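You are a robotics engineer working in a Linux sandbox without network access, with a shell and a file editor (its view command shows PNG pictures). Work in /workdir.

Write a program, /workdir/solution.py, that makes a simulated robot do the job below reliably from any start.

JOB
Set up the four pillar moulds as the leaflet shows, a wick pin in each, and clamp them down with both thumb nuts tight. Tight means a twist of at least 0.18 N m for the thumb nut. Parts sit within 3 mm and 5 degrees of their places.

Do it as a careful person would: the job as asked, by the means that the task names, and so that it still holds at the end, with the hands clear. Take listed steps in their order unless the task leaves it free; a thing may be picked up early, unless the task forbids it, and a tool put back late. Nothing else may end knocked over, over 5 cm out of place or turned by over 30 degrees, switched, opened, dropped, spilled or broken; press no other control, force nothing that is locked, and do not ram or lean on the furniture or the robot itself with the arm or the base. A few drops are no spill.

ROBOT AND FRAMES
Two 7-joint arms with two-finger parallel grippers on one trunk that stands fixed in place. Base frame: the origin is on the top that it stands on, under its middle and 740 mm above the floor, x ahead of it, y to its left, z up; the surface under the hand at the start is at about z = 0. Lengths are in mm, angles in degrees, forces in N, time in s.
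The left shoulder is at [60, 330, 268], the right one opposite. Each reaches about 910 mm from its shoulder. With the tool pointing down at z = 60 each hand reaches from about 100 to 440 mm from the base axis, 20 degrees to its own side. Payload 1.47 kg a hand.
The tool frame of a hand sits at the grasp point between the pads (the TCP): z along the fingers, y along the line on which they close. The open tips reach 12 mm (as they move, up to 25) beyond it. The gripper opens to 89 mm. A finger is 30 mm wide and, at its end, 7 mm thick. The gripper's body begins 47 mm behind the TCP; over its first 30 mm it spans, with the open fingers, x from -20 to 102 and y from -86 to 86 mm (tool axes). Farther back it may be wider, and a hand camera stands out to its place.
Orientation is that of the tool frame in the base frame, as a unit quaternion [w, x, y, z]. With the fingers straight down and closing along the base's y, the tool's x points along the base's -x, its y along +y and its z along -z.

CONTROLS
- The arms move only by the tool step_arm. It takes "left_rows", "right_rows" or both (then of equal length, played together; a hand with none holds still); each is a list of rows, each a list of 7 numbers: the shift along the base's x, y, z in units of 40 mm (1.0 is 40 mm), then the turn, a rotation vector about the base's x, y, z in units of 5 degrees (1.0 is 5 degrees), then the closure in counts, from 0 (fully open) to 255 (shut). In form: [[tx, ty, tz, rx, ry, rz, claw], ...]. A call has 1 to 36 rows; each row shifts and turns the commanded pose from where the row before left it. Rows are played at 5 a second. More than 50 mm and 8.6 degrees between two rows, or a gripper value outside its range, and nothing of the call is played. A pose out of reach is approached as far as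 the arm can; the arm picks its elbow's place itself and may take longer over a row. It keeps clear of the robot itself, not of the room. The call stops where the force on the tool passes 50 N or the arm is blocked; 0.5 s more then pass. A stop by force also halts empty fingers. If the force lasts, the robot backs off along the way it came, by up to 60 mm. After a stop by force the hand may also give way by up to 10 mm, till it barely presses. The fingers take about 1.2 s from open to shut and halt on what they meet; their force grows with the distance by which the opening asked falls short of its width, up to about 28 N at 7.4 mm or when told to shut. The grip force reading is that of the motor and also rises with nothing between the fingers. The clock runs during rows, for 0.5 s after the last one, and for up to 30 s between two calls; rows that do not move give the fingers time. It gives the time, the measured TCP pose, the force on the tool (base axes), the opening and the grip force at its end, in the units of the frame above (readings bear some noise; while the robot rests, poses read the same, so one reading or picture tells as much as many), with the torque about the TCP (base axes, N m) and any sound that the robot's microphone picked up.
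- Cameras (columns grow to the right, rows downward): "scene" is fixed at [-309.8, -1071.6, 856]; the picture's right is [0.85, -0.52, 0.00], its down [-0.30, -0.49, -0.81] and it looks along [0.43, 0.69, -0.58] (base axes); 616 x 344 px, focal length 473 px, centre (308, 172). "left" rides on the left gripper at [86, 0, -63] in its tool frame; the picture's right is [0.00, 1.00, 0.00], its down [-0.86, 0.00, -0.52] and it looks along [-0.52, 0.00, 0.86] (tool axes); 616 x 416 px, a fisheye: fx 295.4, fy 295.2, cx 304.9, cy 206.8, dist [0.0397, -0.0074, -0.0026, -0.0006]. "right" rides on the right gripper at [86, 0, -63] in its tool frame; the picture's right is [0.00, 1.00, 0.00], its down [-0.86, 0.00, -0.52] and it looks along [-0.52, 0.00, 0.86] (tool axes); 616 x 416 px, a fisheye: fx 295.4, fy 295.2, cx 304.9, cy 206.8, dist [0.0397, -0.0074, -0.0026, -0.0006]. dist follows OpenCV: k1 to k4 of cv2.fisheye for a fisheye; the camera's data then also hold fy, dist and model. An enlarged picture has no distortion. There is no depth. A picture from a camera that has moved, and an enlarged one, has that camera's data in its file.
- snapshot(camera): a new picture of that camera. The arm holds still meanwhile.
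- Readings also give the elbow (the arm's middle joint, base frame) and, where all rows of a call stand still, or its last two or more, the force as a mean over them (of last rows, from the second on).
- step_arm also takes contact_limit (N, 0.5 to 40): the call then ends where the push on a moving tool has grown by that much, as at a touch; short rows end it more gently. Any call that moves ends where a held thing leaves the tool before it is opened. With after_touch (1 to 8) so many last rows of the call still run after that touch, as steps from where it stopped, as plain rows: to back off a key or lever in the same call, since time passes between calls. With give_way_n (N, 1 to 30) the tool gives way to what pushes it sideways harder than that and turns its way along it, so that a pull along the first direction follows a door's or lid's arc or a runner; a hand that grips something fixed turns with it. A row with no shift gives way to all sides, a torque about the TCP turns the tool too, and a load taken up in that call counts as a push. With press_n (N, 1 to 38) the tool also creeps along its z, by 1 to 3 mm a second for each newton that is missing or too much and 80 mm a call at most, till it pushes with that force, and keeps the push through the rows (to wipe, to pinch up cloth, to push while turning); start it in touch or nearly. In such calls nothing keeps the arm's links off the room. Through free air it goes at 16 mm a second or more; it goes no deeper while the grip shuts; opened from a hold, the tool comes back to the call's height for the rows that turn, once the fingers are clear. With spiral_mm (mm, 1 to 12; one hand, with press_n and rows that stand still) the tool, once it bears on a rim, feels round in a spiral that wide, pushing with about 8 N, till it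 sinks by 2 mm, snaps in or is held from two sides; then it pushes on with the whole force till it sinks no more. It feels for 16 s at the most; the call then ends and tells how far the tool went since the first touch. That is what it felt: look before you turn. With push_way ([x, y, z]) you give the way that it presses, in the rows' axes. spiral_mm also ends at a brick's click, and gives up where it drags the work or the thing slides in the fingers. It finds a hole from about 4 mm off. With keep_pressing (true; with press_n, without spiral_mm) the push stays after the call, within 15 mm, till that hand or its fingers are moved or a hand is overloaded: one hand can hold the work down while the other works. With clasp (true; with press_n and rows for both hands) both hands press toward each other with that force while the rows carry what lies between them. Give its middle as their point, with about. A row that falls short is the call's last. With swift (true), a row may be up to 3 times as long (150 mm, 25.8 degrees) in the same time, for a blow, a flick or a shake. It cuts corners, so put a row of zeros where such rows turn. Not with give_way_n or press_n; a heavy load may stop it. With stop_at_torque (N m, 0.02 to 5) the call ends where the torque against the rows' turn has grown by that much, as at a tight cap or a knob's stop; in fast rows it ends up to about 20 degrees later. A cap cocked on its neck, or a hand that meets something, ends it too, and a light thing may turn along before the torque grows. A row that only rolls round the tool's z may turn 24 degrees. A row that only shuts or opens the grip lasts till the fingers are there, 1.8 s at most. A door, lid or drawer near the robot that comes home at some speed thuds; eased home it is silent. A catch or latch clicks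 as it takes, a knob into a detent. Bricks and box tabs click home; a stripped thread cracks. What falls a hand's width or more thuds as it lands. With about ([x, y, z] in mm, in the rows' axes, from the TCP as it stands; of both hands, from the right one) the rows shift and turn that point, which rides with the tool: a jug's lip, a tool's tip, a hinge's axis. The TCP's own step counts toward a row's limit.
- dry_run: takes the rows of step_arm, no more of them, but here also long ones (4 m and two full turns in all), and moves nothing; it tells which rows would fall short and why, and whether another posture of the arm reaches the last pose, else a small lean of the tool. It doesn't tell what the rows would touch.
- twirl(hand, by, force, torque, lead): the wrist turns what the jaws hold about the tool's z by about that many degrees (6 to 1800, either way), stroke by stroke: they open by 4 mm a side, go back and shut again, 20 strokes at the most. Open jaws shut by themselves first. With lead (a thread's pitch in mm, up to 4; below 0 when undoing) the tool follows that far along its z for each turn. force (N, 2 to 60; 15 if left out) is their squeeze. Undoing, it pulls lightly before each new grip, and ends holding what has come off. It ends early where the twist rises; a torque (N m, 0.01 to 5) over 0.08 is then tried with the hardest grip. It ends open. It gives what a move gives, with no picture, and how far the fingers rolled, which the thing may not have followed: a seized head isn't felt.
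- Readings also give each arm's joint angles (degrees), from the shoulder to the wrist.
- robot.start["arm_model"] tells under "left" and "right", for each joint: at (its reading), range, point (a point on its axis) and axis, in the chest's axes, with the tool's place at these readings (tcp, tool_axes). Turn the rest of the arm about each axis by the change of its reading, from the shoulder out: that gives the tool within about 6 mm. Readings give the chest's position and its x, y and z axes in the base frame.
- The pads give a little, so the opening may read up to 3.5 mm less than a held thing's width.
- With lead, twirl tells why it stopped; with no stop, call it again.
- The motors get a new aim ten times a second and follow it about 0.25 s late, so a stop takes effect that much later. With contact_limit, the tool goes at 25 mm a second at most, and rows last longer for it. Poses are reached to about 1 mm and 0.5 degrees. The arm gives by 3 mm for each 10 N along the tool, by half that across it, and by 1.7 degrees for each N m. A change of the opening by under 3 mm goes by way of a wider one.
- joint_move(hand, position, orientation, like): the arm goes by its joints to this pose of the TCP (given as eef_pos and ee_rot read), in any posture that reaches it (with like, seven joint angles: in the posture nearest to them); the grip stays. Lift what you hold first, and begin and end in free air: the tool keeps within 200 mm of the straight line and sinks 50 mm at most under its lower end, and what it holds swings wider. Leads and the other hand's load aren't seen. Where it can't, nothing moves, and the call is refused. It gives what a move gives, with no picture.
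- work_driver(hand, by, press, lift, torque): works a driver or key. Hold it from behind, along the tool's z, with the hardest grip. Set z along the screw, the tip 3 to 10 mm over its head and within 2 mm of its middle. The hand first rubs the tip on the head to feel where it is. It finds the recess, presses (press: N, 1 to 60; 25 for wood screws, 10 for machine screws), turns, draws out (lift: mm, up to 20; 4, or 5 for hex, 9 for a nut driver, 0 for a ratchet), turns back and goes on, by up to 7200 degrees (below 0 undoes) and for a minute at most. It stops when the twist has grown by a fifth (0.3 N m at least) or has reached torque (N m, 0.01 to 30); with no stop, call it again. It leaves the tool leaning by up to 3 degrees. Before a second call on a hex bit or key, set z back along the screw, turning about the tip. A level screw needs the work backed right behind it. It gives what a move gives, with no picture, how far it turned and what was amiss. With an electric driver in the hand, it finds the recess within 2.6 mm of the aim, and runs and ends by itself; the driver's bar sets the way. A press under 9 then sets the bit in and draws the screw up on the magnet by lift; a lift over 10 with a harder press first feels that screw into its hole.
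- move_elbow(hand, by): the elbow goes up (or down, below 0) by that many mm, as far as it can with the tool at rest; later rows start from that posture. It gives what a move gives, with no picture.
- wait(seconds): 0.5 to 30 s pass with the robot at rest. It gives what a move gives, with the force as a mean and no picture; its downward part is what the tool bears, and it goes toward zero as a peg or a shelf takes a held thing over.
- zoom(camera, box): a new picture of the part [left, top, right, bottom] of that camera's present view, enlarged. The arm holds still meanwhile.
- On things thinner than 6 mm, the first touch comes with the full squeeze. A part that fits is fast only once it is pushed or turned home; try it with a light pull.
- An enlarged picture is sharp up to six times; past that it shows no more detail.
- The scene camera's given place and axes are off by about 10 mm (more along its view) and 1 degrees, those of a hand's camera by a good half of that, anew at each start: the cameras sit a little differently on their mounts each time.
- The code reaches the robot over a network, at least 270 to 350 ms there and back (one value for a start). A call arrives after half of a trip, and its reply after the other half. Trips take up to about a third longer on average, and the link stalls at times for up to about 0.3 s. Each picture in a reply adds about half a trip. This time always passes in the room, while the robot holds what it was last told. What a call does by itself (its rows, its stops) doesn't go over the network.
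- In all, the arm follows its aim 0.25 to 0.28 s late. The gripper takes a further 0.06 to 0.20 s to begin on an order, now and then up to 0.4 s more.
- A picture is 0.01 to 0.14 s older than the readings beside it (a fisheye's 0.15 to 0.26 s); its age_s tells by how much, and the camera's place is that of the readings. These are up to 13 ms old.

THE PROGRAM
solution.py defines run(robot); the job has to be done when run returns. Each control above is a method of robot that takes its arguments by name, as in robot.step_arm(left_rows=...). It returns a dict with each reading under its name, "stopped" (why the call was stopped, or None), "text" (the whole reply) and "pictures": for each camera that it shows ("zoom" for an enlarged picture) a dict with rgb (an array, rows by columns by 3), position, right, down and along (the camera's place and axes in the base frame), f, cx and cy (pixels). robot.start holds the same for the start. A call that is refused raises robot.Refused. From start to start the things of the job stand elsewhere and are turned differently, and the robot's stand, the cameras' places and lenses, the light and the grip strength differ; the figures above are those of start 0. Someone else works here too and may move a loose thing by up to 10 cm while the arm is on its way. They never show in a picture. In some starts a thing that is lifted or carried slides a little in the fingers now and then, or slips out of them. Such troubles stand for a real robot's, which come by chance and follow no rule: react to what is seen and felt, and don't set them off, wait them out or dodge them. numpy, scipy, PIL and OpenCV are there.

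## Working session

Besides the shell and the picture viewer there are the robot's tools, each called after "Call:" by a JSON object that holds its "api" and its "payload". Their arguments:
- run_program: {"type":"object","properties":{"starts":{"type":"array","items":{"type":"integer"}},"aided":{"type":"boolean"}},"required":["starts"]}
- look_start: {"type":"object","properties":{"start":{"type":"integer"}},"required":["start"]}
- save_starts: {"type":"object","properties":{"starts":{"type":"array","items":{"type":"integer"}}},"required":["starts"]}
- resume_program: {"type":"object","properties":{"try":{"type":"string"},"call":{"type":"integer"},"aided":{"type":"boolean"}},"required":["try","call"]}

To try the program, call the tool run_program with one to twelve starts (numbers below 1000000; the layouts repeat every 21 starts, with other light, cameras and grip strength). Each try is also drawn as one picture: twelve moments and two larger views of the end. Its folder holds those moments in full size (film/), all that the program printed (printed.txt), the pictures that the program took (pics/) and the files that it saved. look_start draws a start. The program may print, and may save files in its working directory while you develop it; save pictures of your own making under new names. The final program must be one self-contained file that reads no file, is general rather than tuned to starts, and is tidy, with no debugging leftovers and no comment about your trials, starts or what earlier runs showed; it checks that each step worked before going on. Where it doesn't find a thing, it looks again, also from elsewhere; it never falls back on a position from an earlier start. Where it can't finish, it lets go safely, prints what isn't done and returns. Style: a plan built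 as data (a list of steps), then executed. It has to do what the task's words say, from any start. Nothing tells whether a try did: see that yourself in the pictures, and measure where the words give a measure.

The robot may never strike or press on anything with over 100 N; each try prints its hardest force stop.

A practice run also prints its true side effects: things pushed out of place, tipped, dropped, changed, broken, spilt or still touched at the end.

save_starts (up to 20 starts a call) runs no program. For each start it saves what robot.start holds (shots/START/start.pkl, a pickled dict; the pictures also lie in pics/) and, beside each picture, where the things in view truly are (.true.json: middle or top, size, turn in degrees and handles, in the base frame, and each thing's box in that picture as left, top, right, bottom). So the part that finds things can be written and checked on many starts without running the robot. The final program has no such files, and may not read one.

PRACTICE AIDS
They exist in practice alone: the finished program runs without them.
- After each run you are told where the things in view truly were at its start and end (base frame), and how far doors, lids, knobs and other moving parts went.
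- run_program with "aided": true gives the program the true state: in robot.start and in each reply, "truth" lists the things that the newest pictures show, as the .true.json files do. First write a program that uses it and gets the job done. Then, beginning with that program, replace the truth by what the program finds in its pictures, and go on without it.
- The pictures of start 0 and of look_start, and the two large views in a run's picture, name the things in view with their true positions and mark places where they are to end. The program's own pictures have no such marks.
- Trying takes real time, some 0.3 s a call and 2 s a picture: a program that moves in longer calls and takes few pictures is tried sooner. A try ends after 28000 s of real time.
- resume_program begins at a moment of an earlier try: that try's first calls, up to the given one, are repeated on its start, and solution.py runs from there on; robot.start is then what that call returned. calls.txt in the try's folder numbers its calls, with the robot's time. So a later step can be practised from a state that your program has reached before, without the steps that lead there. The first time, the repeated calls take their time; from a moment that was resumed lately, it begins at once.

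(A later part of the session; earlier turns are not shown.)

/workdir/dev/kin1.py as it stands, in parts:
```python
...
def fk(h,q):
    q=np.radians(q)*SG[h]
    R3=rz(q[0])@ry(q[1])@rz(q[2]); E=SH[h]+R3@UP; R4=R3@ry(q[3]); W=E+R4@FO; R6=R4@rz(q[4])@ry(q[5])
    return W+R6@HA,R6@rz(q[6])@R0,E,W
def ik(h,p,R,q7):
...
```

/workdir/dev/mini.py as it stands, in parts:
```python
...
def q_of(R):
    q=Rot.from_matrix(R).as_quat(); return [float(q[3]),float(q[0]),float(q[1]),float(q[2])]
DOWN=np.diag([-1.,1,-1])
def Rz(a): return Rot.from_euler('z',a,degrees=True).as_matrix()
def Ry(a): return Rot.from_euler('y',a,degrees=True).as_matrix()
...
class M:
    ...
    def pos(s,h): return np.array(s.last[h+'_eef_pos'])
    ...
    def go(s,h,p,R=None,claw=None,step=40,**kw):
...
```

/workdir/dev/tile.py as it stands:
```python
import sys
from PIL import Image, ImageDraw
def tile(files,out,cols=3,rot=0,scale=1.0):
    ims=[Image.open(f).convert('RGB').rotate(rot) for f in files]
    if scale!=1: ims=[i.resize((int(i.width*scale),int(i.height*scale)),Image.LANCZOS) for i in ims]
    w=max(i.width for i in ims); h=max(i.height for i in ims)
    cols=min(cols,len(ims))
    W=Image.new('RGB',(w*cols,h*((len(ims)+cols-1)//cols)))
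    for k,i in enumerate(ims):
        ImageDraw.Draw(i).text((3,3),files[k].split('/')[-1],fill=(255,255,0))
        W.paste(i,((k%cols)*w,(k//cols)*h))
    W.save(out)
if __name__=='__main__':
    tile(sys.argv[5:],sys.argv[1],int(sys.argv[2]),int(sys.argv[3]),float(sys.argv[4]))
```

```bash
cd /workdir; grep -v -E "^(chest|(left|right)_(ft|torque|grip|finger|elbow))" runs/007*/printed.txt | cut -c1-900
```

```text
DRY left [[300, 300, 250], [300, 300, 25]] {'stopped': None, 'text': 'every row is in reach', 'every row is in reach': '', 'pictures': {}}
DRY left [[300, 440, 250], [135, 440, 250], [135, 440, 25]] {'stopped': None, 'text': 'left hand would fall short: row 2, 3 (row 2: joint 2, 7 at its end (1 is at the shoulder); short by 83.0 mm and 60.0 degrees; another posture of the arm reaches the last pose)', 'left hand would fall short': 'row 2, 3 (row 2: joint 2, 7 at its end (1 is at the shoulder); short by 83.0 mm and 60.0 degrees; another posture of the arm reaches the last pose)', 'pictures': {}}
DRY left [[300, 440, 250], [135, 440, 250], [135, 440, 25]] {'stopped': None, 'text': "left hand would fall short: row 2, 3 (row 2: the arm would meet the robot's body; short by 5.0 mm and 4.0 degrees; no clear posture reaches the last pose from here; it does with the tool turned by [-4.0, -14.0, 0.0] degrees about the base axes)", 'left hand would fall short': "row 2, 3 (row 2: the arm would meet the robot's body; short by 5.0 mm and 4.0 degrees; no clear posture reaches the last pose from here; it does with the tool turned by [-4.0, -14.0, 0.0] degrees about the base axes)", 'pictures': {}}
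DRY left [[300, 440, 250], [135, 440, 250], [135, 440, 25]] {'stopped': None, 'text': "left hand would fall short: row 2, 3 (row 2: the arm would meet the robot's body; short by 18.0 mm and 4.0 degrees; no clear posture reaches the last pose from here; it does with the tool turned by [-23.0, 19.0, 0.0] degrees about the base axes)", 'left hand would fall short': "row 2, 3 (row 2: the arm would meet the robot's body; short by 18.0 mm and 4.0 degrees; no clear posture reaches the last pose from here; it does with the tool turned by [-23.0, 19.0, 0.0] degrees about the base axes)", 'pictures': {}}
DRY left [[300, 0, 250], [0, 0, 250], [0, 0, 25]] {'stopped': None, 'text': "left hand would fall short: row 2, 3 (row 2: the arm would meet the robot's body; short by 67.0 mm and 0.0 degrees; no clear posture reaches the last pose from here)", 'left hand would fall short': "row 2, 3 (row 2: the arm would meet the robot's body; short by 67.0 mm and 0.0 degrees; no clear posture reaches the last pose from here)", 'pictures': {}}
DRY left [[300, 0, 250], [80, 0, 250], [80, 0, 25]] {'stopped': None, 'text': "left hand would fall short: row 3 (row 3: the arm would meet the robot's body; short by 172.0 mm and 0.0 degrees; no clear posture reaches the last pose from here; it does with the tool turned by [-21.0, 21.0, 0.0] degrees about the base axes)", 'left hand would fall short': "row 3 (row 3: the arm would meet the robot's body; short by 172.0 mm and 0.0 degrees; no clear posture reaches the last pose from here; it does with the tool turned by [-21.0, 21.0, 0.0] degrees about the base axes)", 'pictures': {}}
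DRY right [[300, -100, 250], [22, 225, 250], [22, 225, 25]] {'stopped': None, 'text': 'right hand would fall short: row 2, 3 (row 2: the arm would meet the other arm; short by 103.0 mm and 21.0 degrees; no clear posture reaches the last pose from here; it does with the tool turned by [0.0, -30.0, 0.0] degrees about the base axes)', 'right hand would fall short': 'row 2, 3 (row 2: the arm would meet the other arm; short by 103.0 mm and 21.0 degrees; no clear posture reaches the last pose from here; it does with the tool turned by [0.0, -30.0, 0.0] degrees about the base axes)', 'pictures': {}}
DRY left [[600, 100, 250], [600, 100, -50]] {'stopped': None, 'text': 'every row is in reach', 'every row is in reach': '', 'pictures': {}}
DRY left [[420, -190, 290]] {'stopped': None, 'text': 'every row is in reach', 'every row is in reach': '', 'pictures': {}}
right [400, -400, 300] 0 4.2 None time: 4.2
left_eef_pos: [462.5, 9.4, 278.1]
left_ee_rot: [0.0, -0.001, 1.0, 0.0]
left_joint angles: [22.8, 7.4, 16.8, 100.0, -2.2, 72.9, -139.8]
right_eef_pos: [399.7, -399.6, 299.9]
right_ee_rot: [0.001, -0.001, 1.0, -0.002]
right_joint angles: [-65.1, -36.9, 40.7, 128.8, 23.2, 81.4, 145.7]
left [400, 400, 250] -90 4.499999999999999 None time: 8.7
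left_eef_pos: [400.4, 399.8, 250.2]
left_ee_rot: [0.0, 0.707, 0.707, 0.001]
left_joint angles: [-87.5, -54.9, 55.4, 133.7, 42.5, 86.3, 39.1]
right_eef_pos: [400.2, -399.8, 299.7]
right_ee_rot: [-0.001, -0.002, 1.0, -0.001]
right_joint angles: [-65.2, -36.6, 40.8, 128.6, 23.1, 81.5, 145.7]
left [400, 400, 250] 170 2.3000000000000007 None time: 11.0
left_eef_pos: [400.2, 399.6, 249.8]
left_ee_rot: [0.0, 0.996, -0.089, -0.001]
left_joint angles: [-23.2, -25.1, 10.2, 137.1, 4.6, 67.7, -25.9]
right_eef_pos: [400.2, -399.8, 299.7]
right_ee_rot: [-0.001, -0.002, 1.0, -0.001]
right_joint angles: [-65.2, -36.5, 40.8, 128.6, 23.0, 81.5, 145.7]
left [600, 100, 130] 0 0.0 None time: 11.0
left_eef_pos: [400.2, 399.6, 249.8]
left_ee_rot: [0.0, 0.996, -0.089, -0.001]
left_joint angles: [-23.2, -25.1, 10.2, 137.1, 4.6, 67.7, -25.9]
right_eef_pos: [400.2, -399.8, 299.7]
right_ee_rot: [-0.001, -0.002, 1.0, -0.001]
right_joint angles: [-65.2, -36.5, 40.8, 128.6, 23.0, 81.5, 145.7]
left [400, 100, 250] 0 3.3000000000000007 None time: 14.3
left_eef_pos: [399.8, 100.0, 249.9]
left_ee_rot: [-0.001, -0.001, 1.0, 0.001]
left_joint angles: [49.7, -12.4, -14.5, 126.0, -3.4, 66.1, -143.0]
right_eef_pos: [400.1, -399.9, 299.7]
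right_ee_rot: [-0.001, -0.001, 1.0, -0.001]
right_joint angles: [-65.2, -36.6, 40.8, 128.6, 23.0, 81.5, 145.7]
REFUSED right [0, 0, 250] it found no way there; nothing moved
right [80, 0, 150] 180 3.099999999999998 None time: 17.4
left_eef_pos: [399.8, 100.1, 250.1]
left_ee_rot: [0.0, 0.0, 1.0, 0.001]
left_joint angles: [49.7, -12.4, -14.4, 126.0, -3.4, 66.2, -143.0]
right_eef_pos: [79.9, 0.0, 150.3]
right_ee_rot: [-0.001, 1.0, 0.002, -0.001]
right_joint angles: [26.0, -39.3, 57.9, 149.2, 38.2, 60.5, 55.5]
```

```bash
cd /workdir
cat >> dev/kin1.py <<'E'
def postures(h,p,R):
    out=[]
    for q7 in range(-165,166,5):
        for q in ik(h,np.array(p,float),R,q7):
            if abs(q[2])<100 and fk(h,q)[2][2]>330:
                out.append((abs(q[2])+abs(q[4])+3*max(0,q[3]-172)+0.3*max(0,abs(q[6])-140),q))
    out.sort(key=lambda t:t[0]); return [q for _,q in out]
def jump(m,h,p,R):
    qs=postures(h,p,R)
    m.last=m.r.joint_move(hand=h,position=[float(v) for v in p],orientation=q_of(R),like=[float(v) for v in qs[0]])
    if m.last['stopped']: print('JSTOP',m.last['stopped'])
    return qs[0]
E
cat dev/mini.py dev/kin1.py > solution.py; cat >> solution.py <<'E'
import pickle,time
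np.set_printoptions(precision=0,suppress=True,linewidth=150)
VIEWS=[(430,130,20),(350,0,90),(170,100,170),(330,250,180),(450,430,-30),(330,520,200)]
def run(robot):
    m=M(robot); out=[]; t0=time.time()
    p=m.pos('left'); m.go('left',[p[0],p[1],350]); p=m.pos('right'); m.go('right',[p[0],p[1],350])
    jump(m,'right',[200,-700,380],Rz(110)@DOWN)
    for h,s in (('left',1),('right',-1)):
        for x,y,yaw in VIEWS:
            R=Rz(s*yaw)@Ry(20)@DOWN; p=np.array([x,s*y,410])-R@np.array([86,0,-63.])
            try: q=jump(m,h,p,R)
            except Exception as e: print(h,x,y,'REF',e); continue
            robot.wait(seconds=0.5)
            r=robot.snapshot(camera=h); a=robot.wait(seconds=0.5)
            out.append(dict(hand=h,pic=r['pictures'][h],truth=r.get('truth'),pos=a[h+'_eef_pos'],rot=a[h+'_ee_rot']))
            if np.abs(q-a[h+'_joint angles']).max()>5: print(h,x,y,q,a[h+'_joint angles'])
        jump(m,h,[200,s*700,380],Rz(-s*110)@DOWN)
    r=robot.snapshot(camera='scene')
    pickle.dump(dict(views=out,scene=r['pictures']['scene'],truth=r.get('truth'),start=robot.start),open('survey.pkl','wb'))
    print('real',time.time()-t0)
E
```

```text
(no output)
```

Call:
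{"api": "run_program", "payload": {"starts": [0], "aided": true}}

```text
start 0: the program ran to its end; ended at 86 s after 54 calls; force stops 0; side effects: none; picture: runs/008_start0/film.png
truly, at the start (base frame, mm): mould base plate middle [339.0, -93.0, 70.0], turned -94.0 degrees; red mould foot middle [330.0, 151.0, 10.0], turned 29.0 degrees; wick pin middle [387.0, -319.0, 50.0], turned -115.0 degrees; widest mould tube middle [207.0, -9.0, 45.0], turned -134.0 degrees; red centring cap middle [270.0, -345.0, 7.0], turned -76.0 degrees; yellow mould foot middle [81.0, 74.0, 10.0], turned -163.0 degrees; wick pin middle [324.0, -435.0, 50.0], turned -62.0 degrees; wide mould tube middle [616.0, 164.0, 45.0], turned 18.0 degrees; yellow centring cap middle [108.0, -14.0, 7.0], turned 128.0 degrees; green mould foot middle [39.0, -122.0, 10.0], turned -9.0 degrees; wick pin middle [357.0, -393.0, 50.0], turned -94.0 degrees; slim mould tube middle [302.0, 283.0, 45.0], turned 84.0 degrees; green centring cap middle [489.0, -491.0, 7.0], turned -104.0 degrees; blue mould foot middle [87.0, 190.0, 10.0], turned -133.0 degrees; wick pin middle [433.0, -428.0, 50.0], turned -112.0 degrees; slimmest mould tube middle [500.0, 80.0, 45.0], turned 28.0 degrees
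truly, at the end (base frame, mm): mould base plate middle [339.0, -93.0, 70.0], turned -94.0 degrees; red mould foot middle [330.0, 151.0, 10.0], turned 29.0 degrees; wick pin middle [387.0, -319.0, 50.0], turned -115.0 degrees; widest mould tube middle [207.0, -9.0, 45.0], turned -134.0 degrees; red centring cap middle [270.0, -345.0, 7.0], turned -76.0 degrees; yellow mould foot middle [81.0, 74.0, 10.0], turned -163.0 degrees; wick pin middle [324.0, -435.0, 50.0], turned -62.0 degrees; wide mould tube middle [616.0, 164.0, 45.0], turned 18.0 degrees; yellow centring cap middle [108.0, -14.0, 7.0], turned 128.0 degrees; green mould foot middle [39.0, -122.0, 10.0], turned -9.0 degrees; wick pin middle [357.0, -393.0, 50.0], turned -94.0 degrees; slim mould tube middle [302.0, 283.0, 45.0], turned 84.0 degrees; green centring cap middle [489.0, -491.0, 7.0], turned -104.0 degrees; blue mould foot middle [87.0, 190.0, 10.0], turned -133.0 degrees; wick pin middle [433.0, -428.0, 50.0], turned -112.0 degrees; slimmest mould tube middle [500.0, 80.0, 45.0], turned 28.0 degrees
left 450 430 [ 17.   8. -21.  91.  -8.  98. 145.] [11.8, 8.2, -16.2, 90.9, -8.9, 97.9, 145.2]
real 95.7024495601654
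```

```bash
cd /workdir; python3 dev/tile.py /tmp/t.png 3 180 1 $(ls runs/008_start0/pics/*t.png | grep -v 000_); cat runs/008_start0/calls.txt | head -12
```

```text
1 1.6 s step_arm
2 2.6 s step_arm
3 6.5 s joint_move
4 7.9 s joint_move
5 9.2 s wait
6 9.5 s snapshot
7 10.9 s wait
8 13.6 s joint_move
9 14.9 s wait
10 15.2 s snapshot
11 16.6 s wait
12 20.4 s joint_move
```

View /tmp/t.png

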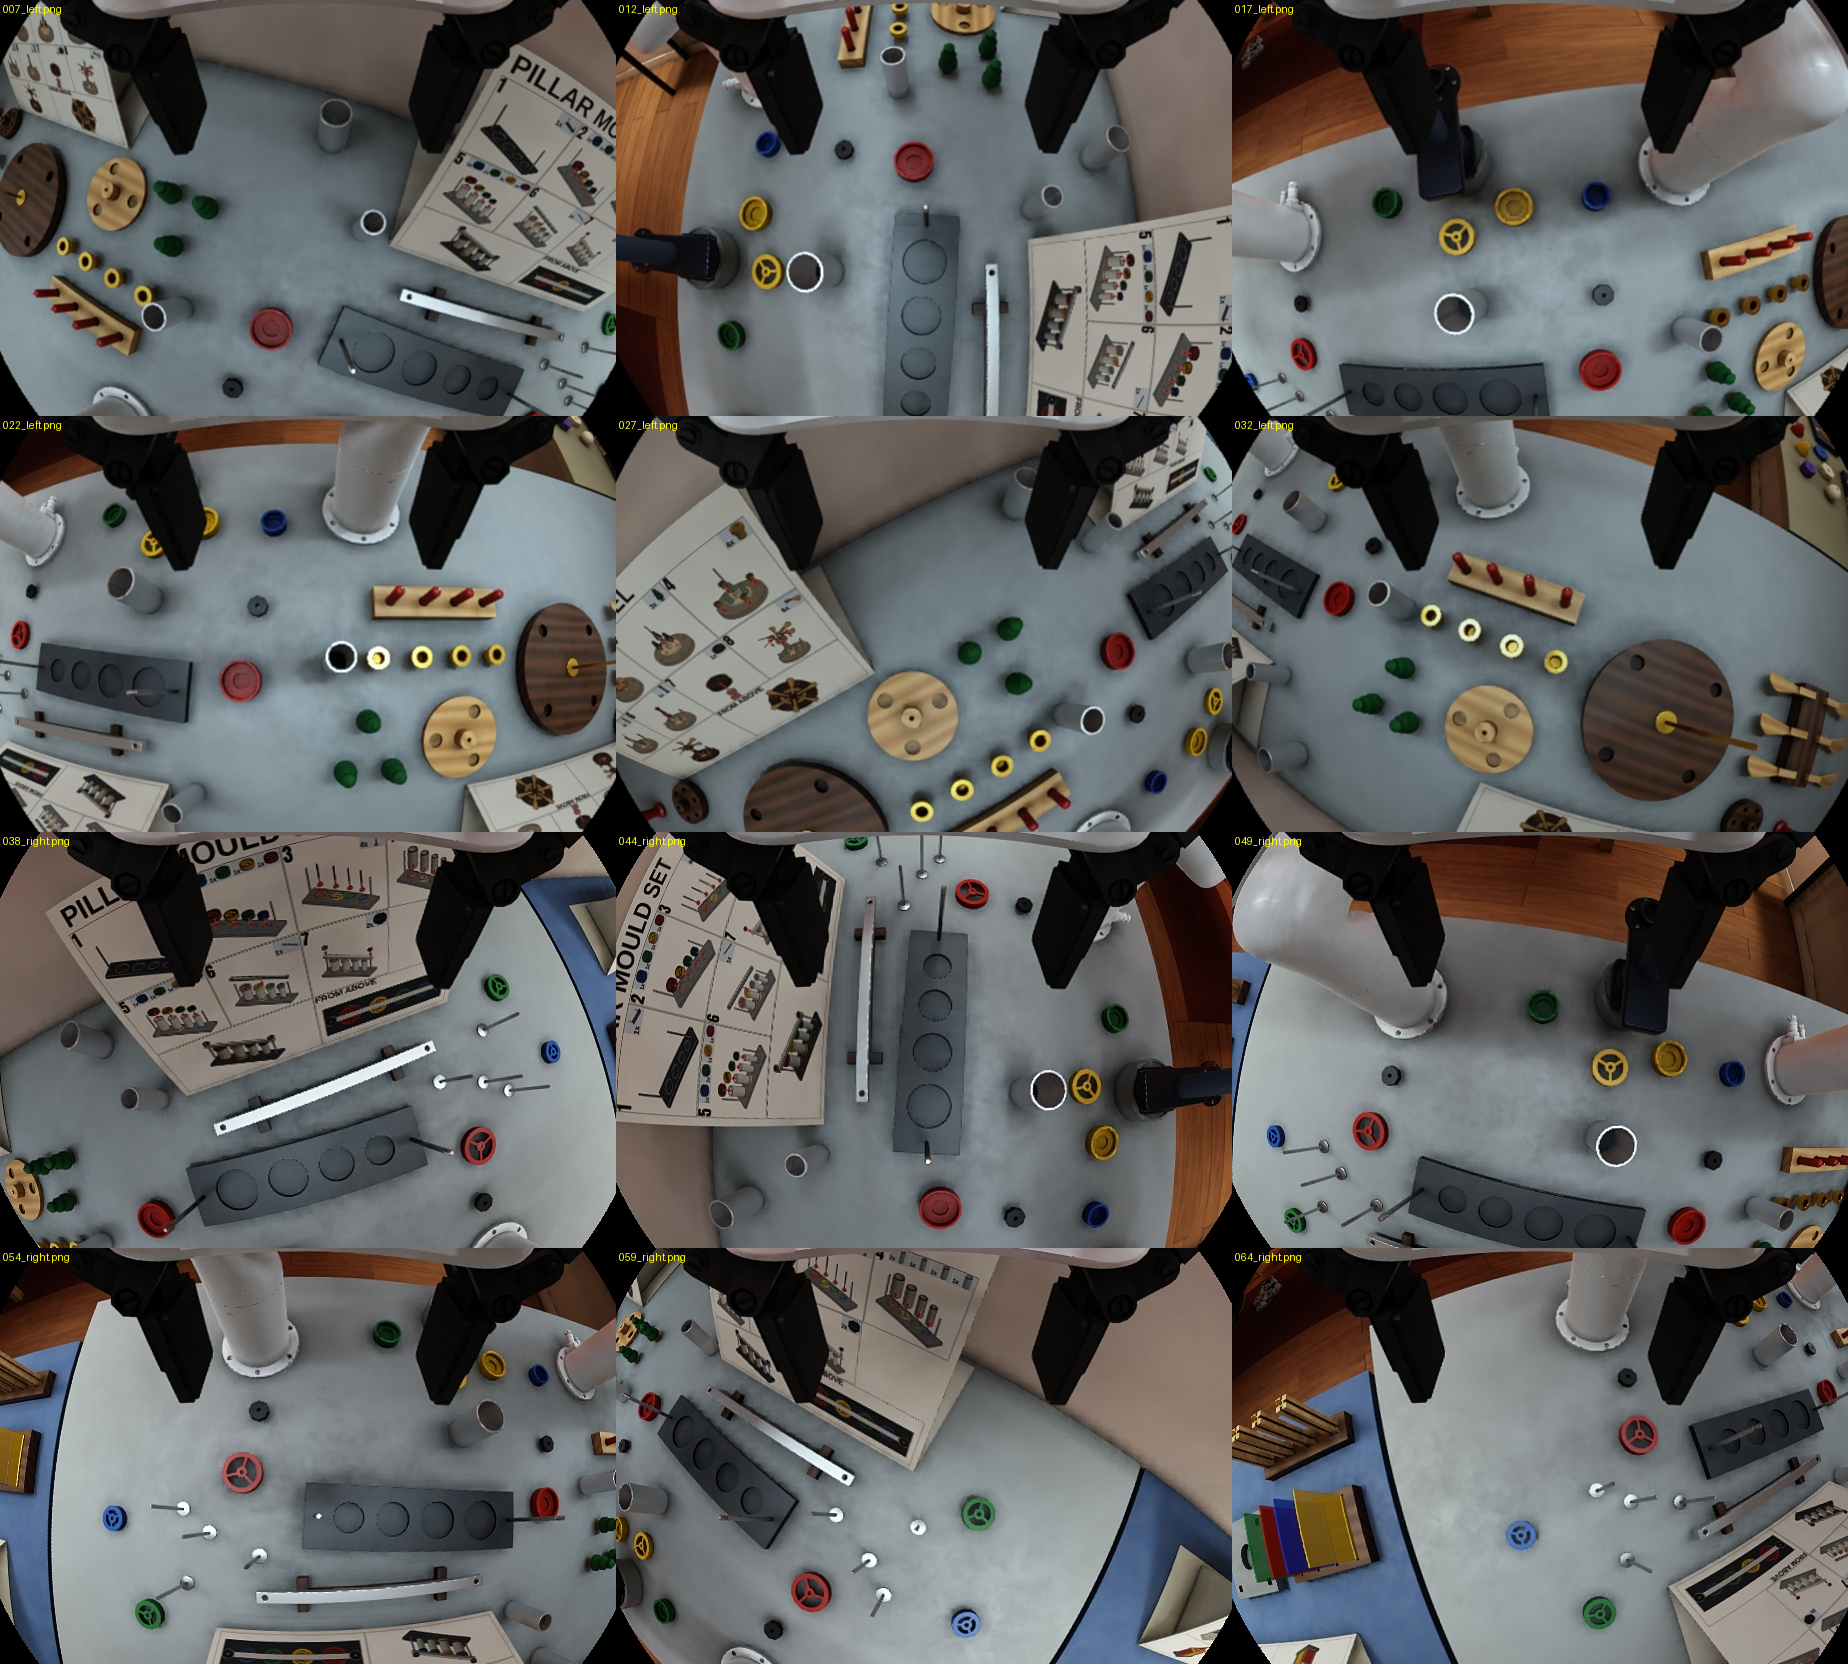

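```bash
cd /workdir; python3 - <<'E'
s=open('solution.py').read()
s=s.replace("            robot.wait(seconds=0.5)\n","").replace("a=robot.wait(seconds=0.5)","a=m.last").replace("if np.abs(q-a[h+'_joint angles']).max()>5","if np.abs(q-a[h+'_joint angles']).max()>15")
open('solution.py','w').write(s)
E
```

```text
(no output)
```

Call:
{"api": "run_program", "payload": {"starts": [1,2,3,4,5,6,7,8], "aided": true}}

```text
start 1: the program ran to its end; ended at 56 s after 30 calls; force stops 0; side effects: none; picture: runs/009_start1/film.png
truly, at the start (base frame, mm): mould base plate middle [394.0, 106.0, 70.0], turned -96.0 degrees; red mould foot middle [454.0, 351.0, 10.0], turned 176.0 degrees; wick pin middle [389.0, -92.0, 50.0], turned -90.0 degrees; widest mould tube middle [526.0, 352.0, 45.0], turned -85.0 degrees; red centring cap middle [292.0, -189.0, 7.0], turned -53.0 degrees; yellow mould foot middle [213.0, 351.0, 10.0], turned -87.0 degrees; wick pin middle [424.0, -184.0, 50.0], turned -59.0 degrees; wide mould tube middle [426.0, 457.0, 45.0], turned -36.0 degrees; yellow centring cap middle [276.0, 113.0, 7.0], turned -71.0 degrees; green mould foot middle [366.0, 348.0, 10.0], turned -36.0 degrees; wick pin middle [503.0, -122.0, 50.0], turned -119.0 degrees; slim mould tube middle [70.0, 227.0, 45.0], turned 177.0 degrees; green centring cap middle [262.0, 16.0, 7.0], turned -146.0 degrees; blue mould foot middle [351.0, 453.0, 10.0], turned -27.0 degrees; wick pin middle [511.0, -178.0, 50.0], turned -61.0 degrees; slimmest mould tube middle [236.0, 184.0, 45.0], turned 78.0 degrees
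truly, at the end (base frame, mm): mould base plate middle [394.0, 106.0, 70.0], turned -96.0 degrees; red mould foot middle [454.0, 351.0, 10.0], turned 176.0 degrees; wick pin middle [389.0, -92.0, 50.0], turned -90.0 degrees; widest mould tube middle [526.0, 352.0, 45.0], turned -85.0 degrees; red centring cap middle [292.0, -189.0, 7.0], turned -53.0 degrees; yellow mould foot middle [213.0, 351.0, 10.0], turned -87.0 degrees; wick pin middle [424.0, -184.0, 50.0], turned -59.0 degrees; wide mould tube middle [426.0, 457.0, 45.0], turned -36.0 degrees; yellow centring cap middle [276.0, 113.0, 7.0], turned -71.0 degrees; green mould foot middle [366.0, 348.0, 10.0], turned -36.0 degrees; wick pin middle [503.0, -122.0, 50.0], turned -119.0 degrees; slim mould tube middle [70.0, 227.0, 45.0], turned 177.0 degrees; green centring cap middle [262.0, 16.0, 7.0], turned -146.0 degrees; blue mould foot middle [351.0, 453.0, 10.0], turned -27.0 degrees; wick pin middle [511.0, -178.0, 50.0], turned -61.0 degrees; slimmest mould tube middle [236.0, 184.0, 45.0], turned 78.0 degrees
real 79.90286231040955

start 2: the program ran to its end; ended at 56 s after 30 calls; force stops 0; side effects: none; picture: runs/009_start2/film.png
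truly, at the start (base frame, mm): mould base plate middle [252.0, 67.0, 70.0], turned -90.0 degrees; wick pin middle [262.0, -205.0, 50.0], turned -74.0 degrees; widest mould tube middle [472.0, 347.0, 45.0], turned -61.0 degrees; red centring cap middle [132.0, 114.0, 7.0], turned 63.0 degrees; yellow mould foot middle [179.0, 356.0, 10.0], turned 6.0 degrees; wick pin middle [341.0, -199.0, 50.0], turned -112.0 degrees; wide mould tube middle [298.0, 311.0, 45.0], turned -158.0 degrees; yellow centring cap middle [131.0, -64.0, 7.0], turned 112.0 degrees; green mould foot middle [22.0, 225.0, 10.0], turned -32.0 degrees; wick pin middle [389.0, -131.0, 50.0], turned -102.0 degrees; slim mould tube middle [369.0, 401.0, 45.0], turned -58.0 degrees; green centring cap middle [218.0, -279.0, 7.0], turned -107.0 degrees; blue mould foot middle [438.0, 272.0, 10.0], turned 96.0 degrees; wick pin middle [341.0, -259.0, 50.0], turned -58.0 degrees; slimmest mould tube middle [161.0, 261.0, 45.0], turned 104.0 degrees; blue centring cap middle [434.0, -285.0, 7.0], turned 64.0 degrees
truly, at the end (base frame, mm): mould base plate middle [252.0, 67.0, 70.0], turned -90.0 degrees; red mould foot middle [98.0, 460.0, 10.0], turned -56.0 degrees; wick pin middle [262.0, -205.0, 50.0], turned -74.0 degrees; widest mould tube middle [472.0, 347.0, 45.0], turned -61.0 degrees; red centring cap middle [132.0, 114.0, 7.0], turned 63.0 degrees; yellow mould foot middle [179.0, 356.0, 10.0], turned 6.0 degrees; wick pin middle [341.0, -199.0, 50.0], turned -112.0 degrees; wide mould tube middle [298.0, 311.0, 45.0], turned -158.0 degrees; yellow centring cap middle [131.0, -64.0, 7.0], turned 112.0 degrees; green mould foot middle [22.0, 225.0, 10.0], turned -32.0 degrees; wick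 pin middle [389.0, -131.0, 50.0], turned -102.0 degrees; slim mould tube middle [369.0, 401.0, 45.0], turned -58.0 degrees; green centring cap middle [218.0, -279.0, 7.0], turned -107.0 degrees; blue mould foot middle [438.0, 272.0, 10.0], turned 96.0 degrees; wick pin middle [341.0, -259.0, 50.0], turned -58.0 degrees; slimmest mould tube middle [161.0, 261.0, 45.0], turned 104.0 degrees
real 81.59604692459106

start 3: the program ran to its end; ended at 57 s after 30 calls; force stops 0; side effects: none; picture: runs/009_start3/film.png
truly, at the start (base frame, mm): mould base plate middle [376.0, 73.0, 70.0], turned -89.0 degrees; red mould foot middle [207.0, 17.0, 10.0], turned -176.0 degrees; wick pin middle [421.0, -171.0, 50.0], turned -61.0 degrees; widest mould tube middle [151.0, 415.0, 45.0], turned -29.0 degrees; red centring cap middle [327.0, -222.0, 7.0], turned -97.0 degrees; yellow mould foot middle [230.0, 130.0, 10.0], turned -98.0 degrees; wick pin middle [393.0, -277.0, 50.0], turned -73.0 degrees; wide mould tube middle [279.0, 433.0, 45.0], turned 142.0 degrees; yellow centring cap middle [391.0, -380.0, 7.0], turned -137.0 degrees; wick pin middle [500.0, -151.0, 50.0], turned -59.0 degrees; slim mould tube middle [328.0, 327.0, 45.0], turned 17.0 degrees; green centring cap middle [595.0, -342.0, 7.0], turned -109.0 degrees; blue mould foot middle [402.0, 316.0, 10.0], turned 3.0 degrees; wick pin middle [458.0, -308.0, 50.0], turned -72.0 degrees; slimmest mould tube middle [415.0, 384.0, 45.0], turned -7.0 degrees; blue centring cap middle [254.0, -75.0, 7.0], turned -87.0 degrees
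truly, at the end (base frame, mm): mould base plate middle [376.0, 73.0, 70.0], turned -89.0 degrees; red mould foot middle [207.0, 17.0, 10.0], turned -176.0 degrees; wick pin middle [421.0, -171.0, 50.0], turned -61.0 degrees; widest mould tube middle [151.0, 415.0, 45.0], turned -29.0 degrees; red centring cap middle [327.0, -222.0, 7.0], turned -97.0 degrees; yellow mould foot middle [230.0, 130.0, 10.0], turned -98.0 degrees; wick pin middle [393.0, -277.0, 50.0], turned -73.0 degrees; wide mould tube middle [279.0, 433.0, 45.0], turned 142.0 degrees; yellow centring cap middle [391.0, -380.0, 7.0], turned -137.0 degrees; green mould foot middle [54.0, 221.0, 10.0], turned 81.0 degrees; wick pin middle [500.0, -151.0, 50.0], turned -59.0 degrees; slim mould tube middle [328.0, 327.0, 45.0], turned 17.0 degrees; green centring cap middle [595.0, -342.0, 7.0], turned -109.0 degrees; blue mould foot middle [402.0, 316.0, 10.0], turned 3.0 degrees; wick pin middle [458.0, -308.0, 50.0], turned -72.0 degrees; slimmest mould tube middle [415.0, 384.0, 45.0], turned -7.0 degrees
real 74.85804176330566

start 4: the program ran to its end; ended at 56 s after 30 calls; force stops 0; side effects: none; picture: runs/009_start4/film.png
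truly, at the start (base frame, mm): mould base plate middle [319.0, 65.0, 70.0], turned -90.0 degrees; red mould foot middle [333.0, 334.0, 10.0], turned -95.0 degrees; wick pin middle [367.0, -161.0, 50.0], turned -96.0 degrees; widest mould tube middle [163.0, 448.0, 45.0], turned -32.0 degrees; red centring cap middle [404.0, -343.0, 7.0], turned 35.0 degrees; yellow mould foot middle [229.0, 308.0, 10.0], turned 151.0 degrees; wick pin middle [284.0, -216.0, 50.0], turned -55.0 degrees; wide mould tube middle [321.0, 431.0, 45.0], turned 136.0 degrees; yellow centring cap middle [320.0, -352.0, 7.0], turned 178.0 degrees; green mould foot middle [72.0, 230.0, 10.0], turned 140.0 degrees; wick pin middle [463.0, -115.0, 50.0], turned -83.0 degrees; slim mould tube middle [207.0, 28.0, 45.0], turned 73.0 degrees; green centring cap middle [427.0, -229.0, 7.0], turned 40.0 degrees; blue mould foot middle [408.0, 357.0, 10.0], turned -24.0 degrees; wick pin middle [334.0, -284.0, 50.0], turned -62.0 degrees; slimmest mould tube middle [264.0, -263.0, 45.0], turned 173.0 degrees
truly, at the end (base frame, mm): mould base plate middle [319.0, 65.0, 70.0], turned -90.0 degrees; red mould foot middle [333.0, 334.0, 10.0], turned -95.0 degrees; wick pin middle [367.0, -161.0, 50.0], turned -96.0 degrees; widest mould tube middle [163.0, 448.0, 45.0], turned -32.0 degrees; red centring cap middle [404.0, -343.0, 7.0], turned 35.0 degrees; yellow mould foot middle [229.0, 308.0, 10.0], turned 151.0 degrees; wick pin middle [284.0, -216.0, 50.0], turned -55.0 degrees; wide mould tube middle [321.0, 431.0, 45.0], turned 136.0 degrees; yellow centring cap middle [320.0, -352.0, 7.0], turned 178.0 degrees; green mould foot middle [72.0, 230.0, 10.0], turned 140.0 degrees; wick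 pin middle [463.0, -115.0, 50.0], turned -83.0 degrees; slim mould tube middle [207.0, 28.0, 45.0], turned 73.0 degrees; green centring cap middle [427.0, -229.0, 7.0], turned 40.0 degrees; blue mould foot middle [408.0, 357.0, 10.0], turned -24.0 degrees; wick pin middle [334.0, -284.0, 50.0], turned -62.0 degrees; slimmest mould tube middle [264.0, -263.0, 45.0], turned 173.0 degrees
real 76.1278178691864

start 5: the program ran to its end; ended at 57 s after 30 calls; force stops 0; side effects: none; picture: runs/009_start5/film.png
truly, at the start (base frame, mm): mould base plate middle [341.0, 174.0, 70.0], turned -89.0 degrees; red mould foot middle [306.0, 388.0, 10.0], turned -82.0 degrees; wick pin middle [380.0, -49.0, 50.0], turned -83.0 degrees; widest mould tube middle [216.0, 356.0, 45.0], turned -129.0 degrees; red centring cap middle [63.0, -91.0, 7.0], turned 160.0 degrees; yellow mould foot middle [133.0, 437.0, 10.0], turned 167.0 degrees; wick pin middle [357.0, -184.0, 50.0], turned -112.0 degrees; wide mould tube middle [389.0, 433.0, 45.0], turned -121.0 degrees; yellow centring cap middle [522.0, -193.0, 7.0], turned -77.0 degrees; green mould foot middle [182.0, 232.0, 10.0], turned -76.0 degrees; wick pin middle [425.0, -91.0, 50.0], turned -58.0 degrees; slim mould tube middle [469.0, 461.0, 45.0], turned -127.0 degrees; green centring cap middle [167.0, 65.0, 7.0], turned -68.0 degrees; blue mould foot middle [309.0, 479.0, 10.0], turned -160.0 degrees; wick pin middle [413.0, -144.0, 50.0], turned -67.0 degrees; slimmest mould tube middle [228.0, 147.0, 45.0], turned 106.0 degrees
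truly, at the end (base frame, mm): mould base plate middle [341.0, 174.0, 70.0], turned -89.0 degrees; red mould foot middle [306.0, 388.0, 10.0], turned -82.0 degrees; wick pin middle [380.0, -49.0, 50.0], turned -83.0 degrees; widest mould tube middle [216.0, 356.0, 45.0], turned -129.0 degrees; red centring cap middle [63.0, -91.0, 7.0], turned 160.0 degrees; yellow mould foot middle [133.0, 437.0, 10.0], turned 167.0 degrees; wick pin middle [357.0, -184.0, 50.0], turned -112.0 degrees; wide mould tube middle [389.0, 433.0, 45.0], turned -121.0 degrees; yellow centring cap middle [522.0, -193.0, 7.0], turned -77.0 degrees; green mould foot middle [182.0, 232.0, 10.0], turned -76.0 degrees; wick pin middle [425.0, -91.0, 50.0], turned -58.0 degrees; slim mould tube middle [469.0, 461.0, 45.0], turned -127.0 degrees; green centring cap middle [167.0, 65.0, 7.0], turned -68.0 degrees; blue mould foot middle [309.0, 479.0, 10.0], turned -160.0 degrees; wick pin middle [413.0, -144.0, 50.0], turned -67.0 degrees; slimmest mould tube middle [228.0, 147.0, 45.0], turned 106.0 degrees
real 81.57249402999878

start 6: the program ran to its end; ended at 58 s after 30 calls; force stops 0; side effects: none; picture: runs/009_start6/film.png
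truly, at the start (base frame, mm): mould base plate middle [389.0, 192.0, 70.0], turned -95.0 degrees; red mould foot middle [247.0, 152.0, 10.0], turned 6.0 degrees; wick pin middle [388.0, -112.0, 50.0], turned -64.0 degrees; widest mould tube middle [537.0, 394.0, 45.0], turned -65.0 degrees; red centring cap middle [420.0, -259.0, 7.0], turned -60.0 degrees; yellow mould foot middle [326.0, 544.0, 10.0], turned -114.0 degrees; wick pin middle [335.0, -41.0, 50.0], turned -126.0 degrees; wide mould tube middle [661.0, 446.0, 45.0], turned -28.0 degrees; yellow centring cap middle [119.0, 4.0, 7.0], turned -163.0 degrees; green mould foot middle [499.0, 500.0, 10.0], turned 172.0 degrees; wick pin middle [455.0, -136.0, 50.0], turned -122.0 degrees; slim mould tube middle [415.0, 421.0, 45.0], turned 58.0 degrees; green centring cap middle [247.0, -242.0, 7.0], turned 144.0 degrees; blue mould foot middle [248.0, 330.0, 10.0], turned 85.0 degrees; wick pin middle [495.0, -189.0, 50.0], turned -98.0 degrees; slimmest mould tube middle [325.0, 457.0, 45.0], turned -112.0 degrees
truly, at the end (base frame, mm): mould base plate middle [389.0, 192.0, 70.0], turned -95.0 degrees; red mould foot middle [247.0, 152.0, 10.0], turned 6.0 degrees; wick pin middle [388.0, -112.0, 50.0], turned -64.0 degrees; widest mould tube middle [537.0, 394.0, 45.0], turned -65.0 degrees; red centring cap middle [420.0, -259.0, 7.0], turned -60.0 degrees; yellow mould foot middle [326.0, 544.0, 10.0], turned -114.0 degrees; wick pin middle [335.0, -41.0, 50.0], turned -126.0 degrees; wide mould tube middle [661.0, 446.0, 45.0], turned -28.0 degrees; yellow centring cap middle [119.0, 4.0, 7.0], turned -163.0 degrees; green mould foot middle [499.0, 500.0, 10.0], turned 172.0 degrees; wick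 pin middle [455.0, -136.0, 50.0], turned -122.0 degrees; slim mould tube middle [415.0, 421.0, 45.0], turned 58.0 degrees; green centring cap middle [247.0, -242.0, 7.0], turned 144.0 degrees; blue mould foot middle [248.0, 330.0, 10.0], turned 85.0 degrees; wick pin middle [495.0, -189.0, 50.0], turned -98.0 degrees; slimmest mould tube middle [325.0, 457.0, 45.0], turned -112.0 degrees
real 81.46481251716614

start 7: the program ran to its end; ended at 56 s after 30 calls; force stops 0; side effects: none; picture: runs/009_start7/film.png
truly, at the start (base frame, mm): mould base plate middle [368.0, 119.0, 70.0], turned -88.0 degrees; red mould foot middle [202.0, 80.0, 10.0], turned -48.0 degrees; wick pin middle [420.0, -157.0, 50.0], turned -78.0 degrees; widest mould tube middle [507.0, 343.0, 45.0], turned 57.0 degrees; red centring cap middle [357.0, -309.0, 7.0], turned -47.0 degrees; yellow mould foot middle [235.0, 215.0, 10.0], turned 154.0 degrees; wick pin middle [462.0, -220.0, 50.0], turned -78.0 degrees; wide mould tube middle [237.0, 320.0, 45.0], turned -6.0 degrees; yellow centring cap middle [638.0, -212.0, 7.0], turned -45.0 degrees; green mould foot middle [630.0, 360.0, 10.0], turned 2.0 degrees; wick pin middle [470.0, -149.0, 50.0], turned -53.0 degrees; slim mould tube middle [384.0, 366.0, 45.0], turned -119.0 degrees; green centring cap middle [262.0, -192.0, 7.0], turned -101.0 degrees; blue mould foot middle [310.0, 459.0, 10.0], turned -98.0 degrees; wick pin middle [443.0, -260.0, 50.0], turned -88.0 degrees; slimmest mould tube middle [173.0, -35.0, 45.0], turned -114.0 degrees
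truly, at the end (base frame, mm): mould base plate middle [368.0, 119.0, 70.0], turned -88.0 degrees; red mould foot middle [202.0, 80.0, 10.0], turned -48.0 degrees; wick pin middle [420.0, -157.0, 50.0], turned -78.0 degrees; widest mould tube middle [507.0, 343.0, 45.0], turned 57.0 degrees; red centring cap middle [357.0, -309.0, 7.0], turned -47.0 degrees; yellow mould foot middle [235.0, 215.0, 10.0], turned 154.0 degrees; wick pin middle [462.0, -220.0, 50.0], turned -78.0 degrees; wide mould tube middle [237.0, 320.0, 45.0], turned -6.0 degrees; yellow centring cap middle [638.0, -212.0, 7.0], turned -45.0 degrees; green mould foot middle [630.0, 360.0, 10.0], turned 2.0 degrees; wick pin middle [470.0, -149.0, 50.0], turned -53.0 degrees; slim mould tube middle [384.0, 366.0, 45.0], turned -119.0 degrees; green centring cap middle [262.0, -192.0, 7.0], turned -101.0 degrees; blue mould foot middle [310.0, 459.0, 10.0], turned -98.0 degrees; wick pin middle [443.0, -260.0, 50.0], turned -88.0 degrees; slimmest mould tube middle [173.0, -35.0, 45.0], turned -114.0 degrees
real 76.03326177597046

start 8: the program ran to its end; ended at 56 s after 30 calls; force stops 0; side effects: none; picture: runs/009_start8/film.png
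truly, at the start (base frame, mm): mould base plate middle [247.0, 138.0, 70.0], turned 180.0 degrees; red mould foot middle [412.0, -98.0, 10.0], turned -78.0 degrees; wick pin middle [372.0, -265.0, 50.0], turned -101.0 degrees; widest mould tube middle [445.0, 238.0, 45.0], turned -72.0 degrees; red centring cap middle [408.0, -391.0, 7.0], turned -106.0 degrees; yellow mould foot middle [324.0, 336.0, 10.0], turned -82.0 degrees; wick pin middle [430.0, -271.0, 50.0], turned -107.0 degrees; wide mould tube middle [438.0, 412.0, 45.0], turned 80.0 degrees; yellow centring cap middle [316.0, -104.0, 7.0], turned 93.0 degrees; green mould foot middle [513.0, 377.0, 10.0], turned 60.0 degrees; wick pin middle [506.0, -128.0, 50.0], turned -60.0 degrees; slim mould tube middle [300.0, 241.0, 45.0], turned -5.0 degrees; green centring cap middle [227.0, -248.0, 7.0], turned -30.0 degrees; blue mould foot middle [364.0, 230.0, 10.0], turned 16.0 degrees; wick pin middle [432.0, -225.0, 50.0], turned -109.0 degrees; slimmest mould tube middle [183.0, 246.0, 45.0], turned -3.0 degrees
truly, at the end (base frame, mm): mould base plate middle [247.0, 138.0, 70.0], turned 180.0 degrees; red mould foot middle [412.0, -98.0, 10.0], turned -78.0 degrees; wick pin middle [372.0, -265.0, 50.0], turned -101.0 degrees; widest mould tube middle [445.0, 238.0, 45.0], turned -72.0 degrees; red centring cap middle [408.0, -391.0, 7.0], turned -106.0 degrees; yellow mould foot middle [324.0, 336.0, 10.0], turned -82.0 degrees; wick pin middle [430.0, -271.0, 50.0], turned -107.0 degrees; wide mould tube middle [438.0, 412.0, 45.0], turned 80.0 degrees; yellow centring cap middle [316.0, -104.0, 7.0], turned 93.0 degrees; green mould foot middle [513.0, 377.0, 10.0], turned 60.0 degrees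; wick pin middle [506.0, -128.0, 50.0], turned -60.0 degrees; slim mould tube middle [300.0, 241.0, 45.0], turned -5.0 degrees; green centring cap middle [227.0, -248.0, 7.0], turned -30.0 degrees; blue mould foot middle [364.0, 230.0, 10.0], turned 16.0 degrees; wick pin middle [432.0, -225.0, 50.0], turned -109.0 degrees; slimmest mould tube middle [183.0, 246.0, 45.0], turned -3.0 degrees
real 80.63970589637756
```

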